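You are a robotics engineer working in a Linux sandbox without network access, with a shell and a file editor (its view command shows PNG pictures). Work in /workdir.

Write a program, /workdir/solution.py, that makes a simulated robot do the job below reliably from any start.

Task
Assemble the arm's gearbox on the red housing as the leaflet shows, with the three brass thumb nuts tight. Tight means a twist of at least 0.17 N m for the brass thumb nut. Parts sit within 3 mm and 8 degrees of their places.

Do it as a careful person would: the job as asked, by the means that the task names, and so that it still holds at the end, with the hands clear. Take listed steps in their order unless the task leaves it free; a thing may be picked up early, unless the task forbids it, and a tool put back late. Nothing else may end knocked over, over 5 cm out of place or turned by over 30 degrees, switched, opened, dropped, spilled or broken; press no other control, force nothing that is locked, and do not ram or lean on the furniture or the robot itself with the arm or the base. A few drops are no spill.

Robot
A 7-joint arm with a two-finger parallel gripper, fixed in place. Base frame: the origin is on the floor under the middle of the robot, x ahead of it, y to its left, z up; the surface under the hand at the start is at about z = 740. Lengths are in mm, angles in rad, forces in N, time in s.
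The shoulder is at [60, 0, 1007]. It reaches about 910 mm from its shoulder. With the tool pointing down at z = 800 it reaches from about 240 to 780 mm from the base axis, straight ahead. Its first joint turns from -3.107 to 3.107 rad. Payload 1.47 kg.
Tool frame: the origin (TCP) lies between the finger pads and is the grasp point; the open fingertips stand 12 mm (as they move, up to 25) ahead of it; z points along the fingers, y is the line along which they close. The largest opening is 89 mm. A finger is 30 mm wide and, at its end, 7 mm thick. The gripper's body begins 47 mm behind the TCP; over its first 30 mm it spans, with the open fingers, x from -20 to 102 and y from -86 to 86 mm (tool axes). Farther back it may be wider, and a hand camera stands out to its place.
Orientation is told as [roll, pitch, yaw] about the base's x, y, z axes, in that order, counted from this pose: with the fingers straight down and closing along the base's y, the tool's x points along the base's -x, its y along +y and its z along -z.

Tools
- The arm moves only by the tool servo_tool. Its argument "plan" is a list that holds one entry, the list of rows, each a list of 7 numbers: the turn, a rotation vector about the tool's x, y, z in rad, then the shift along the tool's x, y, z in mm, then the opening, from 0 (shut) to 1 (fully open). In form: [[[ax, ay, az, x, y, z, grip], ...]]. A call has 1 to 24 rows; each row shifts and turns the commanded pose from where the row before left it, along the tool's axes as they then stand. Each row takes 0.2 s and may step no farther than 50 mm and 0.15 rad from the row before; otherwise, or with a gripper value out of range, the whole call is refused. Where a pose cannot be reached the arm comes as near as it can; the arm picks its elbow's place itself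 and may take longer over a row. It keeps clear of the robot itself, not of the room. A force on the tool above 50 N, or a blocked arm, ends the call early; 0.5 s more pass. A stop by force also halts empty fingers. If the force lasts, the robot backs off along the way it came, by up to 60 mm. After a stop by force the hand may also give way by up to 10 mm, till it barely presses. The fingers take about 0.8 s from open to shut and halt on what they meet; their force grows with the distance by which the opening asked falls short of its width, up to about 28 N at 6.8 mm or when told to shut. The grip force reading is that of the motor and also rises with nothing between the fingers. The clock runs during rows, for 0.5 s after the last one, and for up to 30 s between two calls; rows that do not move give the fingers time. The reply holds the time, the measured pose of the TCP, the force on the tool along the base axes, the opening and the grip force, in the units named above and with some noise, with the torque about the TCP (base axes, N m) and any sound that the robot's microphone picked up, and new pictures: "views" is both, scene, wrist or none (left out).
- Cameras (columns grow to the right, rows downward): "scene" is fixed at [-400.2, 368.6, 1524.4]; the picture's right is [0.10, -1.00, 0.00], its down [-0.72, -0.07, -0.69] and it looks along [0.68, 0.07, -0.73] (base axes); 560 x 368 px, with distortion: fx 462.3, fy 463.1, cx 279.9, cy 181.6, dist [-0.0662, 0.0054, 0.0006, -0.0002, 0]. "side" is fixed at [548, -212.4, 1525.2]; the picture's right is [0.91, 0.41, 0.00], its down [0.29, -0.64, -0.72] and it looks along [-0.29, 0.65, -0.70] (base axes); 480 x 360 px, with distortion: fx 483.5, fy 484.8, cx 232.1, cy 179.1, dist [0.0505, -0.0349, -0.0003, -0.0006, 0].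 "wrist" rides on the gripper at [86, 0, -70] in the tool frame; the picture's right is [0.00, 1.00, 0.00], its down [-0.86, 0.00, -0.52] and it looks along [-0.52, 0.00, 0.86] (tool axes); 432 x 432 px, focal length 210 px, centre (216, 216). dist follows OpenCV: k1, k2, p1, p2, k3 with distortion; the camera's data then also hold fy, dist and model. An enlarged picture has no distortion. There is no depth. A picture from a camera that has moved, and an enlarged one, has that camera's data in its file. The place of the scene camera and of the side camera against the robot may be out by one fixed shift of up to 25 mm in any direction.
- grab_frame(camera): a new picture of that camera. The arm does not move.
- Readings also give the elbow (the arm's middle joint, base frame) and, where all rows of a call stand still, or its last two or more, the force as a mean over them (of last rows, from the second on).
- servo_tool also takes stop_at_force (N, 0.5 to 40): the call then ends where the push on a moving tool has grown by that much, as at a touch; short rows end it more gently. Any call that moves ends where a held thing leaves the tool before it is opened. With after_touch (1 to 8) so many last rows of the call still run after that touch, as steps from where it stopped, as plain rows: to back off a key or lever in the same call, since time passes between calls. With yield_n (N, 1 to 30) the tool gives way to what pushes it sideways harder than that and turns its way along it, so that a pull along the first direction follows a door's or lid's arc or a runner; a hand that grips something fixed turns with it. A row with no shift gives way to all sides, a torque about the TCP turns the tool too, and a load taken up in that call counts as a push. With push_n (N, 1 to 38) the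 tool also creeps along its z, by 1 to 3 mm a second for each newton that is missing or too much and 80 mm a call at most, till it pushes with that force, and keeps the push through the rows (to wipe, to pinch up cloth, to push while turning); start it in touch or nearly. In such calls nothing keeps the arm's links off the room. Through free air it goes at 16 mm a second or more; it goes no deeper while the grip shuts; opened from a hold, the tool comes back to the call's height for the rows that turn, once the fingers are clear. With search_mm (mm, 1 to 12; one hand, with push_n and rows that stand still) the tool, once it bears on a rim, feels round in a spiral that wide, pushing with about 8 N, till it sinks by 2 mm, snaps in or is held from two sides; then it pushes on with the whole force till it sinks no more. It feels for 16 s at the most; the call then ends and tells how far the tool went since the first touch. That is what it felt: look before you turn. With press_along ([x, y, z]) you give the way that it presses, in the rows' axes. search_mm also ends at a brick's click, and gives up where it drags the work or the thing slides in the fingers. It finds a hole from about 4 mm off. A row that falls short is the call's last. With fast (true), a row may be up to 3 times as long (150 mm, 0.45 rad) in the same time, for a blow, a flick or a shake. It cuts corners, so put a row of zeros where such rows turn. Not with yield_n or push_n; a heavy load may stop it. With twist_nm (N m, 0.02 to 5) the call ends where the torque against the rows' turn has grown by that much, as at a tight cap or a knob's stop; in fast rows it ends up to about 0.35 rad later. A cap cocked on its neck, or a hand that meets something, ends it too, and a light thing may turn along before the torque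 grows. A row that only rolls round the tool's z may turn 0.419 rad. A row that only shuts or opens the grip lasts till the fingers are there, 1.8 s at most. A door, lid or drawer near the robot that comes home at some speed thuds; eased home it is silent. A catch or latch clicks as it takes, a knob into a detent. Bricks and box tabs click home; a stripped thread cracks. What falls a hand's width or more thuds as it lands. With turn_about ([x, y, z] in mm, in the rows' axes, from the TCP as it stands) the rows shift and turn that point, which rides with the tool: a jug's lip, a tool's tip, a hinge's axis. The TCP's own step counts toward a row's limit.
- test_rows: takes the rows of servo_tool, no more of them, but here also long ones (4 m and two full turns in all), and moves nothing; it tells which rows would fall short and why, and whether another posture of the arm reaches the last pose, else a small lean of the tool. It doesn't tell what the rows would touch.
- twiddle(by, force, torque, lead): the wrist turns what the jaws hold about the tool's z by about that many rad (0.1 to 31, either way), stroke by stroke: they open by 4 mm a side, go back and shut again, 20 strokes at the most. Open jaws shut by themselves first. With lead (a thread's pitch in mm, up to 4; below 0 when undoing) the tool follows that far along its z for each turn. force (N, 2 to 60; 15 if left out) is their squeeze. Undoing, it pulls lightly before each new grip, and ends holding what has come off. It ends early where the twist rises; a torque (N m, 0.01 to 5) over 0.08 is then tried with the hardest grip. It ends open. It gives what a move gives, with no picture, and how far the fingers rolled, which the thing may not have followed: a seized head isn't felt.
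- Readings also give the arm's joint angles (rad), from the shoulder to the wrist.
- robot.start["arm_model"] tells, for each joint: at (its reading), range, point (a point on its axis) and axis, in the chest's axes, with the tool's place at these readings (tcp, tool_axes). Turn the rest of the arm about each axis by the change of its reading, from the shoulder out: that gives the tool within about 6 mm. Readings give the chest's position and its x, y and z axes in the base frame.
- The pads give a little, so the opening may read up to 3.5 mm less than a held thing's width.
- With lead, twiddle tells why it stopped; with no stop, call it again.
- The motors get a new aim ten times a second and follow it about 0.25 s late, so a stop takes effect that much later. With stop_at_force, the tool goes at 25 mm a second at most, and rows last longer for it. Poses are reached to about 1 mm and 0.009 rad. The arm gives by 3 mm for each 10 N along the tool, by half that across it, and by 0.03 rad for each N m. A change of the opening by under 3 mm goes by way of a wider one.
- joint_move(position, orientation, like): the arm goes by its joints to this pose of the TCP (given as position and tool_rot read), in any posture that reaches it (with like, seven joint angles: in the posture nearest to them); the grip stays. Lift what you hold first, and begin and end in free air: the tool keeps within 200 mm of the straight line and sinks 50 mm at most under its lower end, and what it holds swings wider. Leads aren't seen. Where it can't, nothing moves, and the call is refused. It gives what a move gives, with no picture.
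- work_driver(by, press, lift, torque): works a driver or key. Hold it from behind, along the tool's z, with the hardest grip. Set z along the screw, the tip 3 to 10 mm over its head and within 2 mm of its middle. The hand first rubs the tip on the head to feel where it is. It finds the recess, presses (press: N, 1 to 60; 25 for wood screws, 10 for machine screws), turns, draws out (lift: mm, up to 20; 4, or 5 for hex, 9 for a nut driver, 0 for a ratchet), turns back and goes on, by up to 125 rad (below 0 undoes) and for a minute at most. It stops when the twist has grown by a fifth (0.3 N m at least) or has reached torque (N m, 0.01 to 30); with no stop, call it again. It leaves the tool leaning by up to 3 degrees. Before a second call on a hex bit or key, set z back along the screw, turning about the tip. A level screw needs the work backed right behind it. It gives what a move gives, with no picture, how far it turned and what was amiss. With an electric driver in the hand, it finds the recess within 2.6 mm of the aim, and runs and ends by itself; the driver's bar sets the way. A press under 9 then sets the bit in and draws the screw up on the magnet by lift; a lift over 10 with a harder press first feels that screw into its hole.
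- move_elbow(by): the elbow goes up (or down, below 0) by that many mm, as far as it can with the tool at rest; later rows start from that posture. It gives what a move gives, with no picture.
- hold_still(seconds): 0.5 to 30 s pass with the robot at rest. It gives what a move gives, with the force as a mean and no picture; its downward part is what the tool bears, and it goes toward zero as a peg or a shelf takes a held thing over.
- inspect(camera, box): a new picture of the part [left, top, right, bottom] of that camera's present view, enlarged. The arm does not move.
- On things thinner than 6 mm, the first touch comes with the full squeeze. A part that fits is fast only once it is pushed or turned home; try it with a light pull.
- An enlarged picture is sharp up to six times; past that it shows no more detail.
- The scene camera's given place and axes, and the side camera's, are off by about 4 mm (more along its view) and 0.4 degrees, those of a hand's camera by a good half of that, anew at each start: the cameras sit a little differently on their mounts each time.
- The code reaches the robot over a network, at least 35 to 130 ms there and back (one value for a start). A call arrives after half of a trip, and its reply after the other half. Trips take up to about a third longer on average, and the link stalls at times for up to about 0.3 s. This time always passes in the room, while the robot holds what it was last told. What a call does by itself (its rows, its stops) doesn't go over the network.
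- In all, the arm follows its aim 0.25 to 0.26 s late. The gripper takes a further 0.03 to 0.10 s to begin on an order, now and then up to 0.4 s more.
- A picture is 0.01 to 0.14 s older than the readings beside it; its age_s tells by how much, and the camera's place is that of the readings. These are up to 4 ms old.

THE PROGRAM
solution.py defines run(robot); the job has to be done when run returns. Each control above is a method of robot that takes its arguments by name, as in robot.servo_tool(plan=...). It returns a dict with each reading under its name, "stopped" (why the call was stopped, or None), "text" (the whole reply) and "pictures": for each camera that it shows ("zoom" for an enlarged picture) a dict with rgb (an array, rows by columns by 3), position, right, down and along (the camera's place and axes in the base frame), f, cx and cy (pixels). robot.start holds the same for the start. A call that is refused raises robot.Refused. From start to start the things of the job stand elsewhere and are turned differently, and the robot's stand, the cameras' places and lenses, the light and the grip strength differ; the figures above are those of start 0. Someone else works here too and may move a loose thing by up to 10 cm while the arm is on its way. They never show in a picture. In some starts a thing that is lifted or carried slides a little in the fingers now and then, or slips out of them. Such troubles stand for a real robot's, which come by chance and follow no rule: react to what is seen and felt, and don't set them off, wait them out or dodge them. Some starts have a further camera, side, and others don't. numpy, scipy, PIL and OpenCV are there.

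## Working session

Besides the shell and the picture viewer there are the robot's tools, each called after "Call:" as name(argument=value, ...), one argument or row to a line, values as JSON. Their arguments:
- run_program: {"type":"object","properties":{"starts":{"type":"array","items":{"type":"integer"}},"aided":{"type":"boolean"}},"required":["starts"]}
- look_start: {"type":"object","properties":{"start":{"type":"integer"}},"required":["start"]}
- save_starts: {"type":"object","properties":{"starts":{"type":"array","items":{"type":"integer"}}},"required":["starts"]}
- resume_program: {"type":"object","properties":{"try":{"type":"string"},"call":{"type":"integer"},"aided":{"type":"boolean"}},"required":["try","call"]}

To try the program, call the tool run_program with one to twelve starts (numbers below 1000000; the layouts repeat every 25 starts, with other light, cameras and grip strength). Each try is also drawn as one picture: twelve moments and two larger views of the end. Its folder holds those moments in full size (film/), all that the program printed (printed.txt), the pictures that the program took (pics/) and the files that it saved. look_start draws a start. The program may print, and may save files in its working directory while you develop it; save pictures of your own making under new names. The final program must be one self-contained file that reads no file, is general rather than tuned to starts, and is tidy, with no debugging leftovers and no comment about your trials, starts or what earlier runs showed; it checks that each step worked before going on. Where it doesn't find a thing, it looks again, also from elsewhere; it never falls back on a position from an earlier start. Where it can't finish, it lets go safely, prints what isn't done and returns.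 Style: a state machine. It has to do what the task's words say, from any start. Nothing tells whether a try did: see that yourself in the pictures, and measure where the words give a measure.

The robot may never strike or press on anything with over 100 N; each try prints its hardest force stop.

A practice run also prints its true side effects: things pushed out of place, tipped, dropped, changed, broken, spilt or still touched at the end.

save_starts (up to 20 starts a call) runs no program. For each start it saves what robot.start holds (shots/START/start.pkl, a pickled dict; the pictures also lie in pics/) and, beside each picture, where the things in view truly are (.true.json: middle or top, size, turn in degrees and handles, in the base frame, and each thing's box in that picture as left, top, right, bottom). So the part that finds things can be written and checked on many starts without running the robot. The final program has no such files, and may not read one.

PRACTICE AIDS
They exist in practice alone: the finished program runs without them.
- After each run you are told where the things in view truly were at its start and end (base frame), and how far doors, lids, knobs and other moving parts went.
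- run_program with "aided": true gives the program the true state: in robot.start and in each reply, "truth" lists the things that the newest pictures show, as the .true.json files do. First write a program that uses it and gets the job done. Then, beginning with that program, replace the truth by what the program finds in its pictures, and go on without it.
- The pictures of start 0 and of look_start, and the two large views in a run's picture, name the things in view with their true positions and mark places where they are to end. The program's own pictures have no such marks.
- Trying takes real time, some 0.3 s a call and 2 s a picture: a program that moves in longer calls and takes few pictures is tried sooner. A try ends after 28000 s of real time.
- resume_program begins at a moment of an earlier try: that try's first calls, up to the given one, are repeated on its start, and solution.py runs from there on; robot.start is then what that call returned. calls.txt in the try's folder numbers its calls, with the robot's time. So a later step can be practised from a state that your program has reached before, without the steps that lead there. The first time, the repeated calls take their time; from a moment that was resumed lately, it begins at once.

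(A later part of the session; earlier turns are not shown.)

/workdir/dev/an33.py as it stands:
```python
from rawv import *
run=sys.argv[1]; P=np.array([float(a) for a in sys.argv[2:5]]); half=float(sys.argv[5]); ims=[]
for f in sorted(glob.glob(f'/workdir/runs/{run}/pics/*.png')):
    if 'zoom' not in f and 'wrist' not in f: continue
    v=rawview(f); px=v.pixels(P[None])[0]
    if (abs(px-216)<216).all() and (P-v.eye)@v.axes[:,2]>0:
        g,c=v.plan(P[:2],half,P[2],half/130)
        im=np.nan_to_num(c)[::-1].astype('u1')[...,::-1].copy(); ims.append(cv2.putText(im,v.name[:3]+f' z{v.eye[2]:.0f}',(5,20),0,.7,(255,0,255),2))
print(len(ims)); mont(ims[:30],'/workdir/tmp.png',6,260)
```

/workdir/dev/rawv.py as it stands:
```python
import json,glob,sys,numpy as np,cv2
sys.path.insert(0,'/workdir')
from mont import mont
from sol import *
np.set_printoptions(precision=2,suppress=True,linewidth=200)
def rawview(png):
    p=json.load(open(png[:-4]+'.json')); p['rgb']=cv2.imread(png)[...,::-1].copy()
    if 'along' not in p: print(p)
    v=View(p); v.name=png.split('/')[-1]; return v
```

Call:
run_program(
  starts=[174,175,176,177,178,179,180,181,182,183,184,185],
  aided=false,
)

```text
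start 174: the program ran to its end; ended at 1178 s after 373 calls; force stops 0; side effects: none; picture: runs/046_start174/film.png
truly, at the start (base frame, mm): brass cam middle [680.0, 78.0, 746.0], turned 152.0 degrees; ball bearing middle [599.0, 205.0, 746.0], turned -167.0 degrees; lobed disc middle [373.0, 75.0, 749.0], turned -36.0 degrees; roller middle [430.0, 181.0, 750.0], turned -81.0 degrees; roller middle [462.0, 416.0, 750.0], turned 74.0 degrees; roller middle [407.0, 394.0, 750.0], turned 157.0 degrees; roller middle [460.0, 469.0, 750.0], turned -74.0 degrees; roller middle [410.0, 259.0, 750.0], turned 40.0 degrees; roller middle [640.0, 312.0, 750.0], turned 50.0 degrees; roller middle [471.0, 252.0, 750.0], turned 130.0 degrees; output flange middle [508.0, 50.0, 764.0], turned -51.0 degrees; spoked cover middle [577.0, -131.0, 748.0], turned -37.0 degrees; brass thumb nut middle [389.0, 460.0, 747.0], turned -78.0 degrees; brass thumb nut middle [747.0, 326.0, 747.0], turned -164.0 degrees; brass thumb nut middle [357.0, 362.0, 747.0], turned -140.0 degrees
truly, at the end (base frame, mm): brass cam middle [528.0, 147.0, 804.0], turned -90.0 degrees; lobed disc middle [529.0, 148.0, 807.0], turned -90.0 degrees; roller middle [528.0, 104.0, 808.0], turned -1.0 degrees; roller middle [483.0, 160.0, 808.0], turned 43.0 degrees; roller middle [508.0, 191.0, 808.0], turned -121.0 degrees; roller middle [492.0, 122.0, 808.0], turned -31.0 degrees; roller middle [548.0, 192.0, 808.0], turned 36.0 degrees; roller middle [573.0, 161.0, 808.0], turned 174.0 degrees; roller middle [564.0, 122.0, 808.0], turned 29.0 degrees; output flange middle [528.0, 150.0, 824.0], turned -89.0 degrees; spoked cover middle [524.0, 157.0, 829.0], turned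 30.0 degrees; brass thumb nut middle [497.0, 97.0, 833.0], turned -154.0 degrees; brass thumb nut middle [589.0, 150.0, 833.0], turned 141.0 degrees; brass thumb nut middle [497.0, 203.0, 833.0], turned 161.0 degrees
truly, parts that move: teal mailer left inner wall turns from 90 (shut) to 0 (open) degrees: -0 at the start, -0 to -0 on the way, -0 at the end; teal mailer left front ear turns from 90 (shut) to 0 (open) degrees: -0 at the start, -0 to -0 on the way, -0 at the end; teal mailer left lid wing turns from 90 (shut) to 0 (open) degrees: 0 at the start, 0 to 0 on the way, 0 at the end
disc: it is not where it was

start 175: the program ran to its end; ended at 1155 s after 364 calls; force stops 0; side effects: none; picture: runs/046_start175/film.png
truly, at the start (base frame, mm): brass cam middle [407.0, 456.0, 746.0], turned 179.0 degrees; ball bearing middle [218.0, 809.0, 746.0], turned -153.0 degrees; lobed disc middle [201.0, 387.0, 749.0], turned -58.0 degrees; roller middle [285.0, 325.0, 750.0], turned 87.0 degrees; roller middle [110.0, 562.0, 750.0], turned -140.0 degrees; roller middle [2.0, 534.0, 750.0], turned 69.0 degrees; roller middle [107.0, 491.0, 750.0], turned 129.0 degrees; roller middle [96.0, 388.0, 750.0], turned 36.0 degrees; roller middle [196.0, 662.0, 750.0], turned -154.0 degrees; roller middle [26.0, 596.0, 750.0], turned -93.0 degrees; output flange middle [337.0, 199.0, 764.0], turned -99.0 degrees; spoked cover middle [561.0, 309.0, 748.0], turned 66.0 degrees; brass thumb nut middle [287.0, 572.0, 747.0], turned 126.0 degrees; brass thumb nut middle [128.0, 652.0, 747.0], turned -21.0 degrees; brass thumb nut middle [188.0, 595.0, 747.0], turned 5.0 degrees
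truly, at the end (base frame, mm): brass cam middle [269.0, 478.0, 804.0], turned -46.0 degrees; ball bearing middle [270.0, 478.0, 804.0], turned -115.0 degrees; lobed disc middle [270.0, 478.0, 807.0], turned -106.0 degrees; roller middle [300.0, 447.0, 808.0], turned 156.0 degrees; roller middle [252.0, 523.0, 808.0], turned -150.0 degrees; roller middle [229.0, 455.0, 808.0], turned 31.0 degrees; roller middle [313.0, 484.0, 808.0], turned 73.0 degrees; roller middle [224.0, 494.0, 808.0], turned 129.0 degrees; roller middle [292.0, 518.0, 808.0], turned 144.0 degrees; roller middle [262.0, 434.0, 808.0], turned -45.0 degrees; output flange middle [267.0, 479.0, 824.0], turned -105.0 degrees; spoked cover middle [259.0, 481.0, 829.0], turned 75.0 degrees; brass thumb nut middle [310.0, 523.0, 833.0], turned 86.0 degrees; brass thumb nut middle [283.0, 420.0, 833.0], turned -83.0 degrees; brass thumb nut middle [208.0, 495.0, 833.0], turned -28.0 degrees
truly, parts that move: teal mailer left inner wall turns from 90 (shut) to 0 (open) degrees: -0 at the start, -0 to -0 on the way, -0 at the end; teal mailer left lid wing turns from 90 (shut) to 0 (open) degrees: 0 at the start, 0 to 0 on the way, 0 at the end
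roller: it is not where it was

start 176: the program ran to its end; ended at 1157 s after 364 calls; force stops 0; side effects: none; picture: runs/046_start176/film.png
truly, at the start (base frame, mm): brass cam middle [527.0, 94.0, 746.0], turned -106.0 degrees; ball bearing middle [503.0, 168.0, 746.0], turned -97.0 degrees; lobed disc middle [534.0, -128.0, 749.0], turned 85.0 degrees; roller middle [480.0, 216.0, 750.0], turned 68.0 degrees; roller middle [685.0, 28.0, 750.0], turned 34.0 degrees; roller middle [402.0, -41.0, 750.0], turned 155.0 degrees; roller middle [652.0, 66.0, 750.0], turned 161.0 degrees; roller middle [630.0, 255.0, 750.0], turned 97.0 degrees; roller middle [510.0, 55.0, 750.0], turned -101.0 degrees; roller middle [710.0, 90.0, 750.0], turned -151.0 degrees; output flange middle [434.0, -233.0, 764.0], turned 166.0 degrees; spoked cover middle [683.0, -171.0, 748.0], turned -176.0 degrees; brass thumb nut middle [496.0, -10.0, 747.0], turned 11.0 degrees; brass thumb nut middle [571.0, 275.0, 747.0], turned 18.0 degrees; brass thumb nut middle [604.0, 209.0, 747.0], turned 76.0 degrees; folded club t-shirt middle [438.0, 513.0, 771.0], turned -89.0 degrees
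truly, at the end (base frame, mm): brass cam middle [578.0, -3.0, 804.0], turned -91.0 degrees; ball bearing middle [579.0, -2.0, 804.0], turned -135.0 degrees; lobed disc middle [579.0, -2.0, 807.0], turned 89.0 degrees; roller middle [533.0, 11.0, 808.0], turned 42.0 degrees; roller middle [578.0, -46.0, 808.0], turned 104.0 degrees; roller middle [558.0, 42.0, 808.0], turned 116.0 degrees; roller middle [614.0, -28.0, 808.0], turned 110.0 degrees; roller middle [542.0, -28.0, 808.0], turned 21.0 degrees; roller middle [598.0, 42.0, 808.0], turned -47.0 degrees; roller middle [623.0, 11.0, 808.0], turned 145.0 degrees; output flange middle [578.0, 1.0, 824.0], turned -150.0 degrees; spoked cover middle [574.0, -7.0, 829.0], turned 150.0 degrees; brass thumb nut middle [639.0, 0.0, 833.0], turned -91.0 degrees; brass thumb nut middle [548.0, -53.0, 833.0], turned -60.0 degrees; brass thumb nut middle [547.0, 53.0, 833.0], turned 29.0 degrees; folded club t-shirt middle [438.0, 513.0, 771.0], turned -89.0 degrees
truly, parts that move: teal mailer left inner wall turns from 90 (shut) to 0 (open) degrees: -0 at the start, -0 to -0 on the way, -0 at the end
bearing: it is not where it was

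start 177: the program ran to its end; ended at 1216 s after 380 calls; force stops 0; side effects: none; picture: runs/046_start177/film.png
truly, at the start (base frame, mm): brass cam middle [180.0, 380.0, 746.0], turned 99.0 degrees; ball bearing middle [40.0, 539.0, 746.0], turned 149.0 degrees; lobed disc middle [312.0, 364.0, 749.0], turned 123.0 degrees; roller middle [103.0, 643.0, 750.0], turned -66.0 degrees; roller middle [258.0, 420.0, 750.0], turned 139.0 degrees; roller middle [119.0, 561.0, 750.0], turned -103.0 degrees; roller middle [218.0, 681.0, 750.0], turned 42.0 degrees; roller middle [89.0, 745.0, 750.0], turned 74.0 degrees; roller middle [-34.0, 625.0, 750.0], turned -73.0 degrees; roller middle [136.0, 494.0, 750.0], turned -150.0 degrees; output flange middle [364.0, 203.0, 764.0], turned 110.0 degrees; spoked cover middle [517.0, 413.0, 748.0], turned 132.0 degrees; brass thumb nut middle [227.0, 455.0, 747.0], turned -165.0 degrees; brass thumb nut middle [450.0, 491.0, 747.0], turned -15.0 degrees; brass thumb nut middle [181.0, 770.0, 747.0], turned 105.0 degrees; teal mailer left inner wall middle [513.0, 179.0, 741.0], turned to -0.0 degrees (shut 90.0, open 0.0)
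truly, at the end (base frame, mm): brass cam middle [305.0, 513.0, 804.0], turned -48.0 degrees; ball bearing middle [305.0, 513.0, 804.0], turned 120.0 degrees; lobed disc middle [305.0, 514.0, 807.0], turned 135.0 degrees; roller middle [259.0, 530.0, 808.0], turned -155.0 degrees; roller middle [335.0, 482.0, 808.0], turned -179.0 degrees; roller middle [287.0, 558.0, 808.0], turned -117.0 degrees; roller middle [349.0, 520.0, 808.0], turned -5.0 degrees; roller middle [264.0, 490.0, 808.0], turned 38.0 degrees; roller middle [298.0, 469.0, 808.0], turned -22.0 degrees; roller middle [327.0, 554.0, 808.0], turned 146.0 degrees; output flange middle [303.0, 515.0, 824.0], turned 135.0 degrees; spoked cover middle [305.0, 508.0, 829.0], turned -165.0 degrees; brass thumb nut middle [244.0, 531.0, 833.0], turned 14.0 degrees; brass thumb nut middle [346.0, 558.0, 833.0], turned 8.0 degrees; brass thumb nut middle [318.0, 456.0, 833.0], turned 49.0 degrees; teal mailer left inner wall middle [513.0, 179.0, 741.0], turned to -0.0 degrees (shut 90.0, open 0.0)
truly, parts that move: teal mailer left inner wall turns from 90 (shut) to 0 (open) degrees: -0 at the start, -0 to -0 on the way, -0 at the end
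roller: it slipped out of the fingers
flange: it slipped out of the fingers
flange: stopped in row 1: the held thing left the tool; the commanded pose is now the measured one

start 178: the program ran to its end; ended at 1212 s after 368 calls; force stops 0; side effects: none; picture: runs/046_start178/film.png
truly, at the start (base frame, mm): brass cam middle [140.0, 685.0, 746.0], turned 9.0 degrees; ball bearing middle [194.0, 344.0, 746.0], turned 117.0 degrees; lobed disc middle [347.0, 307.0, 749.0], turned -42.0 degrees; roller middle [271.0, 343.0, 750.0], turned -166.0 degrees; roller middle [257.0, 623.0, 750.0], turned -145.0 degrees; roller middle [202.0, 529.0, 750.0], turned 151.0 degrees; roller middle [425.0, 431.0, 750.0], turned 115.0 degrees; roller middle [107.0, 597.0, 750.0], turned -107.0 degrees; roller middle [369.0, 689.0, 750.0], turned -1.0 degrees; roller middle [122.0, 528.0, 750.0], turned 29.0 degrees; output flange middle [452.0, 141.0, 764.0], turned -134.0 degrees; spoked cover middle [519.0, 353.0, 748.0], turned 143.0 degrees; brass thumb nut middle [262.0, 686.0, 747.0], turned 117.0 degrees; brass thumb nut middle [23.0, 626.0, 747.0], turned 40.0 degrees; brass thumb nut middle [173.0, 786.0, 747.0], turned -46.0 degrees; teal mailer left inner wall middle [548.0, 143.0, 741.0], turned to -0.0 degrees (shut 90.0, open 0.0)
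truly, at the end (base frame, mm): brass cam middle [340.0, 477.0, 804.0], turned -46.0 degrees; ball bearing middle [339.0, 478.0, 804.0], turned 107.0 degrees; lobed disc middle [340.0, 477.0, 807.0], turned 15.0 degrees; roller middle [384.0, 485.0, 808.0], turned 169.0 degrees; roller middle [363.0, 518.0, 808.0], turned 155.0 degrees; roller middle [323.0, 523.0, 808.0], turned 122.0 degrees; roller middle [371.0, 447.0, 808.0], turned -107.0 degrees; roller middle [299.0, 455.0, 808.0], turned -139.0 degrees; roller middle [333.0, 434.0, 808.0], turned 51.0 degrees; roller middle [294.0, 495.0, 808.0], turned -56.0 degrees; output flange middle [338.0, 480.0, 824.0], turned -105.0 degrees; spoked cover middle [340.0, 472.0, 829.0], turned -165.0 degrees; brass thumb nut middle [381.0, 523.0, 833.0], turned 61.0 degrees; brass thumb nut middle [279.0, 495.0, 833.0], turned -22.0 degrees; brass thumb nut middle [354.0, 420.0, 833.0], turned -105.0 degrees; teal mailer left inner wall middle [548.0, 143.0, 741.0], turned to -0.0 degrees (shut 90.0, open 0.0)
truly, parts that move: teal mailer left inner wall turns from 90 (shut) to 0 (open) degrees: -0 at the start, -0 to -0 on the way, -0 at the end

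start 179: the program ran to its end; ended at 1431 s after 471 calls; force stops 0; side effects: none; picture: runs/046_start179/film.png
truly, at the start (base frame, mm): brass cam middle [145.0, 445.0, 746.0], turned -61.0 degrees; ball bearing middle [318.0, 389.0, 746.0], turned 8.0 degrees; lobed disc middle [194.0, 297.0, 749.0], turned 100.0 degrees; roller middle [348.0, 330.0, 750.0], turned 19.0 degrees; roller middle [111.0, 569.0, 750.0], turned -145.0 degrees; roller middle [102.0, 484.0, 750.0], turned 145.0 degrees; roller middle [283.0, 615.0, 750.0], turned -93.0 degrees; roller middle [175.0, 476.0, 750.0], turned -142.0 degrees; roller middle [229.0, 757.0, 750.0], turned -173.0 degrees; roller middle [90.0, 436.0, 750.0], turned -152.0 degrees; output flange middle [468.0, 269.0, 764.0], turned 140.0 degrees; spoked cover middle [434.0, 453.0, 748.0], turned -94.0 degrees; brass thumb nut middle [91.0, 655.0, 747.0], turned 37.0 degrees; brass thumb nut middle [226.0, 556.0, 747.0], turned 137.0 degrees; brass thumb nut middle [319.0, 553.0, 747.0], turned -65.0 degrees; folded club t-shirt middle [-194.0, 743.0, 771.0], turned -44.0 degrees
truly, at the end (base frame, mm): brass cam middle [269.0, 477.0, 804.0], turned -47.0 degrees; ball bearing middle [269.0, 477.0, 804.0], turned 114.0 degrees; lobed disc middle [269.0, 477.0, 807.0], turned 135.0 degrees; roller middle [300.0, 447.0, 808.0], turned -91.0 degrees; roller middle [252.0, 523.0, 808.0], turned -156.0 degrees; roller middle [224.0, 494.0, 808.0], turned 57.0 degrees; roller middle [313.0, 485.0, 808.0], turned -147.0 degrees; roller middle [292.0, 519.0, 808.0], turned 44.0 degrees; roller middle [262.0, 434.0, 808.0], turned -134.0 degrees; roller middle [228.0, 455.0, 808.0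], turned -179.0 degrees; output flange middle [267.0, 480.0, 824.0], turned 135.0 degrees; spoked cover middle [273.0, 486.0, 829.0], turned -45.0 degrees; brass thumb nut middle [283.0, 420.0, 833.0], turned -22.0 degrees; brass thumb nut middle [208.0, 495.0, 833.0], turned 174.0 degrees; brass thumb nut middle [310.0, 523.0, 833.0], turned -82.0 degrees; folded club t-shirt middle [-194.0, 743.0, 771.0], turned -44.0 degrees
truly, parts that move: teal mailer left inner wall turns from 90 (shut) to 0 (open) degrees: -0 at the start, -0 to -0 on the way, -0 at the end
nut: it slipped out of the fingers

start 180: the program ran to its end; ended at 1219 s after 398 calls; force stops 0; side effects: none; picture: runs/046_start180/film.png
truly, at the start (base frame, mm): brass cam middle [528.0, 618.0, 746.0], turned -120.0 degrees; ball bearing middle [352.0, 764.0, 746.0], turned 115.0 degrees; lobed disc middle [358.0, 389.0, 749.0], turned -81.0 degrees; roller middle [596.0, 411.0, 750.0], turned 39.0 degrees; roller middle [275.0, 557.0, 750.0], turned -78.0 degrees; roller middle [266.0, 673.0, 750.0], turned -33.0 degrees; roller middle [560.0, 463.0, 750.0], turned -174.0 degrees; roller middle [388.0, 637.0, 750.0], turned 121.0 degrees; roller middle [288.0, 437.0, 750.0], turned -151.0 degrees; roller middle [365.0, 558.0, 750.0], turned -44.0 degrees; output flange middle [561.0, 264.0, 764.0], turned 48.0 degrees; spoked cover middle [675.0, 345.0, 748.0], turned -47.0 degrees; brass thumb nut middle [186.0, 574.0, 747.0], turned 131.0 degrees; brass thumb nut middle [235.0, 753.0, 747.0], turned 93.0 degrees; brass thumb nut middle [434.0, 748.0, 747.0], turned -57.0 degrees
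truly, at the end (base frame, mm): brass cam middle [446.0, 513.0, 804.0], turned -46.0 degrees; ball bearing middle [446.0, 513.0, 804.0], turned 93.0 degrees; lobed disc middle [446.0, 514.0, 807.0], turned -166.0 degrees; roller middle [405.0, 490.0, 808.0], turned 57.0 degrees; roller middle [429.0, 558.0, 808.0], turned -90.0 degrees; roller middle [439.0, 469.0, 808.0], turned -121.0 degrees; roller middle [477.0, 483.0, 808.0], turned -76.0 degrees; roller middle [469.0, 554.0, 808.0], turned 69.0 degrees; roller middle [401.0, 530.0, 808.0], turned 144.0 degrees; roller middle [490.0, 520.0, 808.0], turned -167.0 degrees; output flange middle [444.0, 514.0, 824.0], turned 74.0 degrees; spoked cover middle [450.0, 520.0, 829.0], turned -45.0 degrees; brass thumb nut middle [385.0, 531.0, 833.0], turned 77.0 degrees; brass thumb nut middle [460.0, 456.0, 833.0], turned 38.0 degrees; brass thumb nut middle [487.0, 558.0, 833.0], turned -162.0 degrees
truly, parts that move: teal mailer left inner wall turns from 90 (shut) to 0 (open) degrees: -0 at the start, -0 to -0 on the way, -0 at the end

start 181: the program ran to its end; ended at 1138 s after 340 calls; force stops 0; side effects: none; picture: runs/046_start181/film.png
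truly, at the start (base frame, mm): brass cam middle [520.0, 522.0, 746.0], turned -114.0 degrees; ball bearing middle [472.0, 350.0, 746.0], turned 104.0 degrees; lobed disc middle [499.0, 66.0, 749.0], turned -26.0 degrees; roller middle [366.0, 281.0, 750.0], turned 119.0 degrees; roller middle [324.0, 323.0, 750.0], turned 114.0 degrees; roller middle [563.0, 258.0, 750.0], turned 105.0 degrees; roller middle [331.0, 364.0, 750.0], turned 180.0 degrees; roller middle [381.0, 195.0, 750.0], turned 34.0 degrees; roller middle [393.0, 238.0, 750.0], turned 16.0 degrees; roller middle [396.0, 504.0, 750.0], turned 95.0 degrees; output flange middle [320.0, -74.0, 764.0], turned -16.0 degrees; spoked cover middle [555.0, -126.0, 748.0], turned 78.0 degrees; brass thumb nut middle [389.0, 451.0, 747.0], turned 38.0 degrees; brass thumb nut middle [306.0, 513.0, 747.0], turned -87.0 degrees; brass thumb nut middle [573.0, 390.0, 747.0], turned -141.0 degrees; leaflet middle [761.0, 251.0, 873.0], turned -90.0 degrees
truly, at the end (base frame, mm): brass cam middle [478.0, 197.0, 804.0], turned -89.0 degrees; ball bearing middle [478.0, 197.0, 804.0], turned 86.0 degrees; lobed disc middle [478.0, 197.0, 807.0], turned -150.0 degrees; roller middle [498.0, 242.0, 808.0], turned 135.0 degrees; roller middle [458.0, 242.0, 808.0], turned 18.0 degrees; roller middle [514.0, 172.0, 808.0], turned 61.0 degrees; roller middle [433.0, 210.0, 808.0], turned 146.0 degrees; roller middle [478.0, 154.0, 808.0], turned 91.0 degrees; roller middle [523.0, 210.0, 808.0], turned 8.0 degrees; roller middle [442.0, 172.0, 808.0], turned 115.0 degrees; output flange middle [478.0, 200.0, 824.0], turned 30.0 degrees; spoked cover middle [475.0, 193.0, 829.0], turned 150.0 degrees; brass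 thumb nut middle [447.0, 253.0, 833.0], turned -22.0 degrees; brass thumb nut middle [447.0, 147.0, 833.0], turned -172.0 degrees; brass thumb nut middle [539.0, 200.0, 833.0], turned 173.0 degrees; leaflet middle [761.0, 251.0, 873.0], turned -90.0 degrees
truly, parts that move: teal mailer left inner wall turns from 90 (shut) to 0 (open) degrees: -0 at the start, -0 to -0 on the way, -0 at the end; teal mailer left lid wing turns from 90 (shut) to 0 (open) degrees: 0 at the start, 0 to 0 on the way, 0 at the end
disc: it is not where it was

start 182: the program ran to its end; ended at 1173 s after 355 calls; force stops 0; side effects: none; picture: runs/046_start182/film.png
truly, at the start (base frame, mm): brass cam middle [340.0, 333.0, 746.0], turned 154.0 degrees; ball bearing middle [396.0, 574.0, 746.0], turned -17.0 degrees; lobed disc middle [262.0, 543.0, 749.0], turned -172.0 degrees; roller middle [285.0, 303.0, 750.0], turned -106.0 degrees; roller middle [462.0, 383.0, 750.0], turned -164.0 degrees; roller middle [304.0, 233.0, 750.0], turned -72.0 degrees; roller middle [194.0, 725.0, 750.0], turned -46.0 degrees; roller middle [280.0, 413.0, 750.0], turned 37.0 degrees; roller middle [136.0, 496.0, 750.0], turned 60.0 degrees; roller middle [98.0, 577.0, 750.0], turned 159.0 degrees; output flange middle [422.0, 235.0, 764.0], turned 153.0 degrees; spoked cover middle [585.0, 337.0, 748.0], turned 127.0 degrees; brass thumb nut middle [408.0, 394.0, 747.0], turned -29.0 degrees; brass thumb nut middle [255.0, 740.0, 747.0], turned 178.0 degrees; brass thumb nut middle [166.0, 570.0, 747.0], turned 68.0 degrees; folded club t-shirt middle [-123.0, 743.0, 771.0], turned -44.0 degrees
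truly, at the end (base frame, mm): brass cam middle [340.0, 478.0, 804.0], turned -46.0 degrees; ball bearing middle [341.0, 478.0, 804.0], turned -18.0 degrees; lobed disc middle [340.0, 477.0, 807.0], turned 75.0 degrees; roller middle [295.0, 495.0, 808.0], turned -161.0 degrees; roller middle [383.0, 484.0, 808.0], turned -177.0 degrees; roller middle [299.0, 455.0, 808.0], turned -56.0 degrees; roller middle [333.0, 434.0, 808.0], turned -134.0 degrees; roller middle [370.0, 447.0, 808.0], turned -81.0 degrees; roller middle [362.0, 519.0, 808.0], turned -3.0 degrees; roller middle [323.0, 523.0, 808.0], turned 146.0 degrees; output flange middle [338.0, 480.0, 824.0], turned -165.0 degrees; spoked cover middle [340.0, 472.0, 829.0], turned -165.0 degrees; brass thumb nut middle [381.0, 523.0, 833.0], turned 2.0 degrees; brass thumb nut middle [354.0, 420.0, 833.0], turned 136.0 degrees; brass thumb nut middle [279.0, 495.0, 833.0], turned 11.0 degrees; folded club t-shirt middle [-123.0, 743.0, 771.0], turned -44.0 degrees
truly, parts that move: teal mailer left inner wall turns from 90 (shut) to 0 (open) degrees: -0 at the start, -0 to -0 on the way, -0 at the end; teal mailer left lid wing turns from 90 (shut) to 0 (open) degrees: 0 at the start, 0 to 0 on the way, 0 at the end

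start 183: the program ran to its end; ended at 1148 s after 322 calls; force stops 0; side effects: none; picture: runs/046_start183/film.png
truly, at the start (base frame, mm): brass cam middle [587.0, 100.0, 746.0], turned -62.0 degrees; ball bearing middle [464.0, 320.0, 746.0], turned 5.0 degrees; lobed disc middle [320.0, 32.0, 749.0], turned -54.0 degrees; roller middle [374.0, 232.0, 750.0], turned 90.0 degrees; roller middle [400.0, 156.0, 750.0], turned 54.0 degrees; roller middle [438.0, 383.0, 750.0], turned -68.0 degrees; roller middle [607.0, 61.0, 750.0], turned -101.0 degrees; roller middle [589.0, 154.0, 750.0], turned -6.0 degrees; roller middle [558.0, 293.0, 750.0], turned -110.0 degrees; roller middle [321.0, 199.0, 750.0], turned 154.0 degrees; output flange middle [311.0, -208.0, 764.0], turned 146.0 degrees; spoked cover middle [486.0, -174.0, 748.0], turned 170.0 degrees; brass thumb nut middle [353.0, 132.0, 747.0], turned -154.0 degrees; brass thumb nut middle [556.0, 438.0, 747.0], turned -176.0 degrees; brass thumb nut middle [473.0, 246.0, 747.0], turned -101.0 degrees; teal mailer left inner wall middle [389.0, -286.0, 741.0], turned to -0.0 degrees (shut 90.0, open 0.0)
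truly, at the end (base frame, mm): brass cam middle [478.0, 97.0, 804.0], turned -92.0 degrees; ball bearing middle [477.0, 98.0, 804.0], turned -20.0 degrees; lobed disc middle [478.0, 97.0, 807.0], turned -30.0 degrees; roller middle [498.0, 142.0, 808.0], turned 74.0 degrees; roller middle [478.0, 54.0, 808.0], turned 145.0 degrees; roller middle [442.0, 71.0, 808.0], turned -39.0 degrees; roller middle [514.0, 72.0, 808.0], turned -115.0 degrees; roller middle [523.0, 111.0, 808.0], turned -54.0 degrees; roller middle [433.0, 111.0, 808.0], turned -132.0 degrees; roller middle [458.0, 141.0, 808.0], turned 70.0 degrees; output flange middle [478.0, 101.0, 824.0], turned 150.0 degrees; spoked cover middle [474.0, 93.0, 829.0], turned 150.0 degrees; brass thumb nut middle [447.0, 153.0, 833.0], turned -106.0 degrees; brass thumb nut middle [447.0, 47.0, 833.0], turned 112.0 degrees; brass thumb nut middle [539.0, 100.0, 833.0], turned -153.0 degrees; teal mailer left inner wall middle [389.0, -286.0, 741.0], turned to -0.0 degrees (shut 90.0, open 0.0)
truly, parts that move: teal mailer left inner wall turns from 90 (shut) to 0 (open) degrees: -0 at the start, -0 to -0 on the way, -0 at the end

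start 184: the program ran to its end; ended at 1167 s after 357 calls; force stops 0; side effects: none; picture: runs/046_start184/film.png
truly, at the start (base frame, mm): brass cam middle [297.0, 501.0, 746.0], turned -157.0 degrees; ball bearing middle [231.0, 690.0, 746.0], turned 157.0 degrees; lobed disc middle [468.0, 292.0, 749.0], turned 146.0 degrees; roller middle [142.0, 479.0, 750.0], turned -123.0 degrees; roller middle [233.0, 535.0, 750.0], turned -150.0 degrees; roller middle [485.0, 603.0, 750.0], turned -158.0 degrees; roller middle [398.0, 341.0, 750.0], turned -46.0 degrees; roller middle [324.0, 423.0, 750.0], turned -179.0 degrees; roller middle [88.0, 561.0, 750.0], turned -170.0 degrees; roller middle [344.0, 325.0, 750.0], turned -12.0 degrees; output flange middle [508.0, 167.0, 764.0], turned 41.0 degrees; spoked cover middle [547.0, 427.0, 748.0], turned -110.0 degrees; brass thumb nut middle [395.0, 652.0, 747.0], turned -72.0 degrees; brass thumb nut middle [313.0, 788.0, 747.0], turned -98.0 degrees; brass thumb nut middle [415.0, 596.0, 747.0], turned 80.0 degrees
truly, at the end (base frame, mm): brass cam middle [411.0, 477.0, 804.0], turned -46.0 degrees; ball bearing middle [410.0, 477.0, 804.0], turned 132.0 degrees; lobed disc middle [411.0, 477.0, 807.0], turned 75.0 degrees; roller middle [370.0, 455.0, 808.0], turned -147.0 degrees; roller middle [394.0, 523.0, 808.0], turned -148.0 degrees; roller middle [433.0, 518.0, 808.0], turned 121.0 degrees; roller middle [441.0, 447.0, 808.0], turned 27.0 degrees; roller middle [455.0, 484.0, 808.0], turned 165.0 degrees; roller middle [404.0, 434.0, 808.0], turned -137.0 degrees; roller middle [365.0, 495.0, 808.0], turned -46.0 degrees; output flange middle [409.0, 480.0, 824.0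], turned 75.0 degrees; spoked cover middle [414.0, 486.0, 829.0], turned -45.0 degrees; brass thumb nut middle [350.0, 495.0, 833.0], turned -109.0 degrees; brass thumb nut middle [424.0, 420.0, 833.0], turned 128.0 degrees; brass thumb nut middle [452.0, 523.0, 833.0], turned 40.0 degrees
truly, parts that move: teal mailer left inner wall turns from 90 (shut) to 0 (open) degrees: -0 at the start, -0 to -0 on the way, -0 at the end

start 185: the program ran to its end; ended at 1329 s after 437 calls; force stops 0; side effects: none; picture: runs/046_start185/film.png
truly, at the start (base frame, mm): brass cam middle [265.0, 201.0, 746.0], turned -57.0 degrees; ball bearing middle [584.0, 136.0, 746.0], turned 57.0 degrees; lobed disc middle [405.0, 240.0, 749.0], turned -168.0 degrees; roller middle [525.0, 306.0, 750.0], turned 59.0 degrees; roller middle [319.0, 287.0, 750.0], turned 122.0 degrees; roller middle [577.0, 376.0, 750.0], turned -7.0 degrees; roller middle [448.0, 484.0, 750.0], turned 106.0 degrees; roller middle [595.0, 329.0, 750.0], turned -145.0 degrees; roller middle [463.0, 322.0, 750.0], turned -77.0 degrees; roller middle [348.0, 108.0, 750.0], turned -35.0 degrees; output flange middle [420.0, -30.0, 764.0], turned 3.0 degrees; spoked cover middle [543.0, -176.0, 748.0], turned 35.0 degrees; brass thumb nut middle [365.0, 422.0, 747.0], turned -138.0 degrees; brass thumb nut middle [291.0, 371.0, 747.0], turned -77.0 degrees; brass thumb nut middle [340.0, 348.0, 747.0], turned 35.0 degrees
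truly, at the end (base frame, mm): brass cam middle [478.0, 147.0, 804.0], turned -91.0 degrees; ball bearing middle [478.0, 147.0, 804.0], turned 67.0 degrees; lobed disc middle [478.0, 147.0, 807.0], turned -90.0 degrees; roller middle [514.0, 122.0, 808.0], turned 2.0 degrees; roller middle [458.0, 191.0, 808.0], turned -155.0 degrees; roller middle [433.0, 160.0, 808.0], turned -110.0 degrees; roller middle [442.0, 121.0, 808.0], turned 152.0 degrees; roller middle [498.0, 192.0, 808.0], turned -142.0 degrees; roller middle [523.0, 161.0, 808.0], turned -148.0 degrees; roller middle [478.0, 104.0, 808.0], turned 16.0 degrees; output flange middle [478.0, 150.0, 824.0], turned 30.0 degrees; spoked cover middle [474.0, 157.0, 829.0], turned 30.0 degrees; brass thumb nut middle [447.0, 97.0, 833.0], turned 150.0 degrees; brass thumb nut middle [447.0, 203.0, 833.0], turned -138.0 degrees; brass thumb nut middle [539.0, 150.0, 833.0], turned 0.0 degrees
truly, parts that move: teal mailer left inner wall turns from 90 (shut) to 0 (open) degrees: -0 at the start, -0 to -0 on the way, -0 at the end; teal mailer left lid wing turns from 90 (shut) to 0 (open) degrees: 0 at the start, 0 to 0 on the way, 0 at the end
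roller: it slipped out of the fingers
roller: it slipped out of the fingers
roller: it slipped out of the fingers
cover: it slipped out of the fingers
```

```bash
cd /workdir/dev; OMP_NUM_THREADS=1 timeout 500 python3 an33.py 046_start174 528 148 810 32; cmp /workdir/solution.py cand045.py && echo same; cat ../runs/045_start*/printed.txt ../runs/046_start*/printed.txt | sort | uniq -c | sort -rn; grep -l "slipped\|left the tool" ../runs/045_start*/printed.txt ../runs/046_start*/printed.txt | wc -l; grep -n "open(\|import \|truth\|pickle\|print(" /workdir/solution.py
```

```text
37
same
      5 roller: it slipped out of the fingers
      4 nut: it slipped out of the fingers
      3 roller: it is not where it was
      3 disc: it is not where it was
      3 cam: it is not where it was
      2 cam: it slipped out of the fingers
      2 cam: a turn is off, so it is fitted anew
      2 bearing: it is not where it was
      1 nut: it is not where it was
      1 flange: the fingers did not close on it
      1 flange: stopped in row 1: the held thing left the tool; the commanded pose is now the measured one
      1 flange: it slipped out of the fingers
      1 disc: a turn is off, so it is fitted anew
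      1 cover: it slipped out of the fingers
      1 cam: it does not go in
6
7:from collections import namedtuple
8:from copy import copy
9:from dataclasses import dataclass, replace
10:from functools import cache
11:from itertools import product
13:import cv2
14:import numpy as np
15:from scipy.ndimage import gaussian_filter1d
16:from scipy.optimize import least_squares
17:from scipy.spatial.transform import Rotation
1339:            print(f"Not done, as {reason}: " + ", ".join(step.kind.name for step in self.todo))
1348:            print(f"{self.part.kind.name if self.part else 'start'}: {trouble}")
1854:        print(f"{self.part.kind.name}: a turn is off, so it is fitted anew")
```

View /workdir/runs/046_start174/film.png

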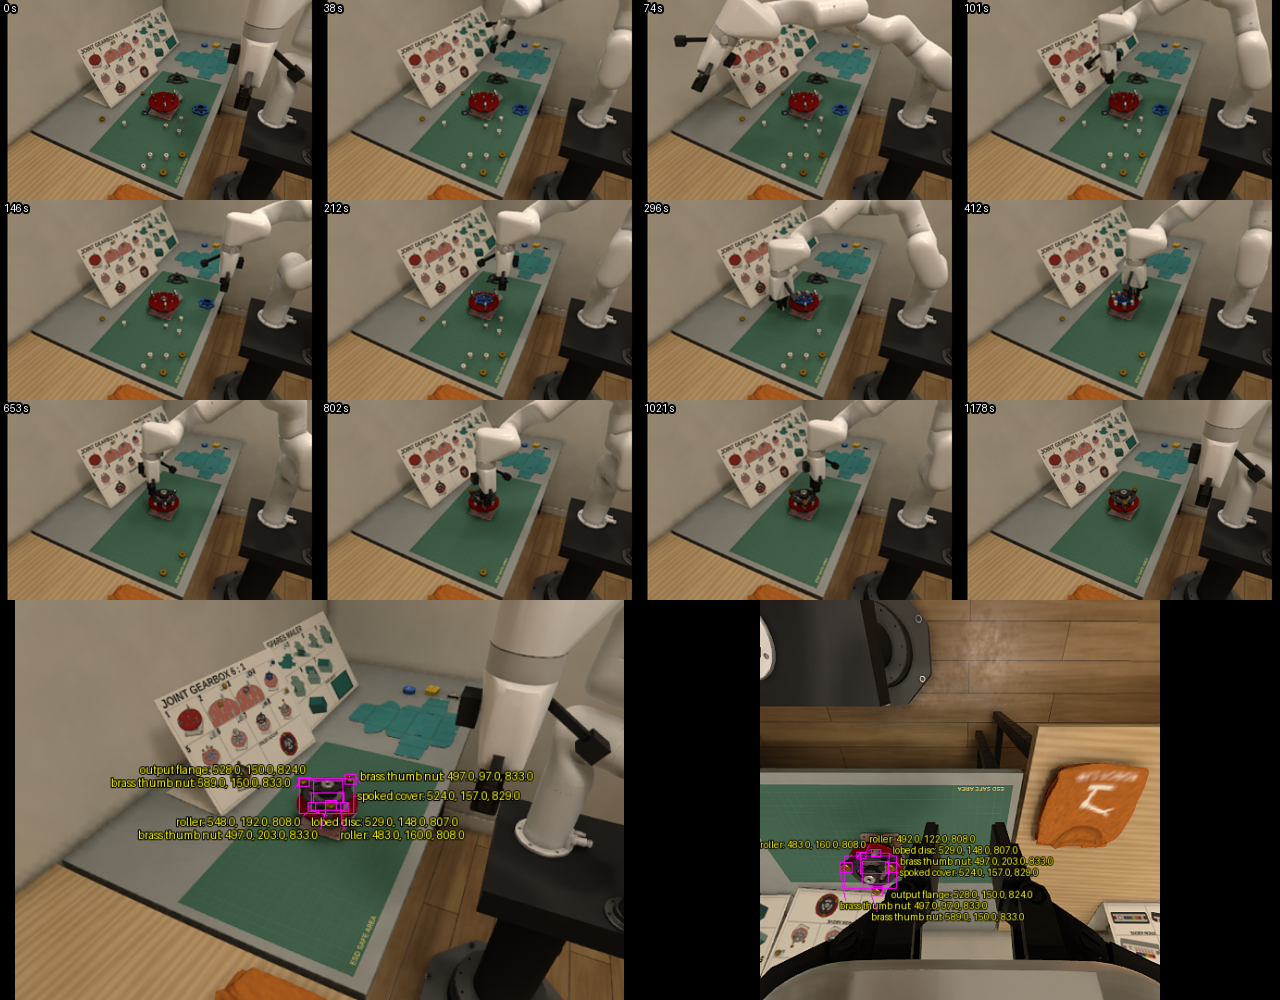

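View /workdir/tmp.png

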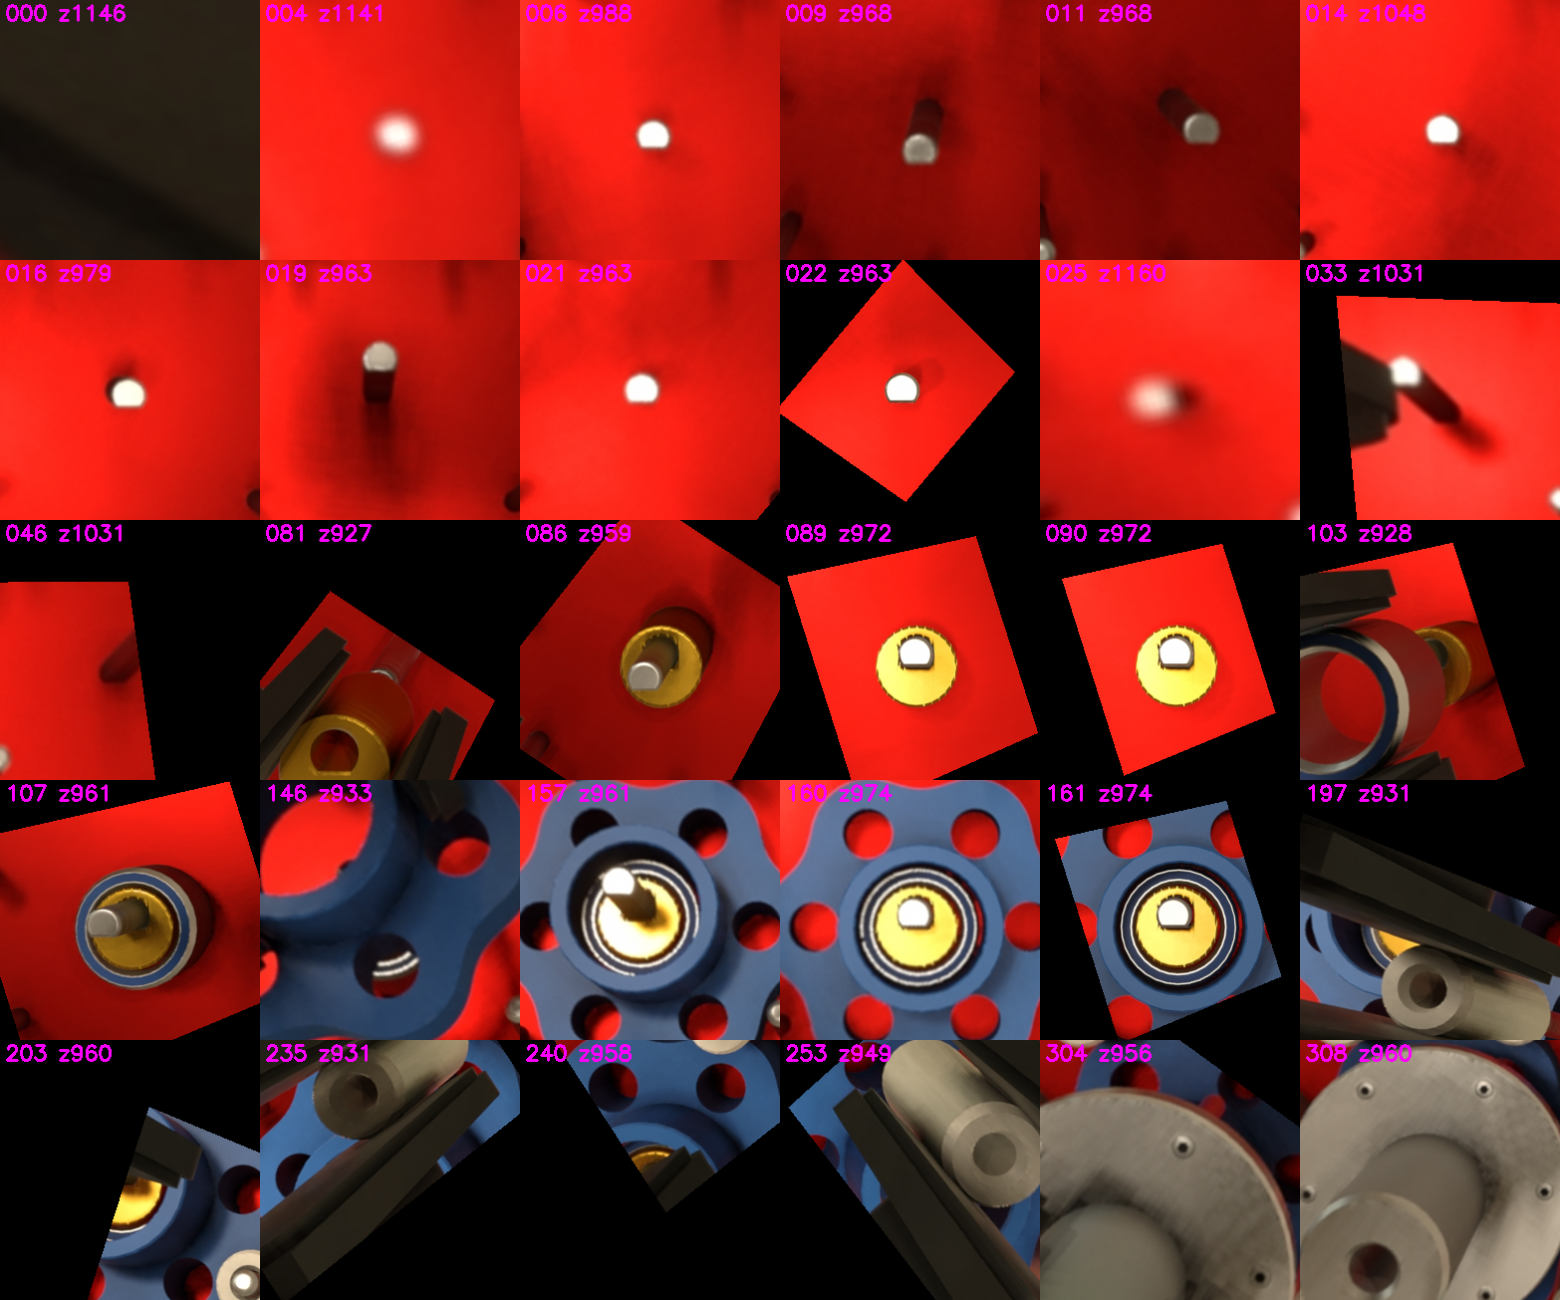

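```bash
cd /workdir; for f in runs/045_start*/printed.txt runs/046_start*/printed.txt; do n=$(grep -c "slipped\|left the tool" $f); [ $n -gt 0 ] && echo "$f $n"; done; cmp solution.py runs/046_start185/solution.py && echo "solution.py is the file that was tried"
```

```text
runs/045_start165/printed.txt 1
runs/045_start169/printed.txt 2
runs/045_start173/printed.txt 3
runs/046_start177/printed.txt 3
runs/046_start179/printed.txt 1
runs/046_start185/printed.txt 4
solution.py is the file that was tried
```

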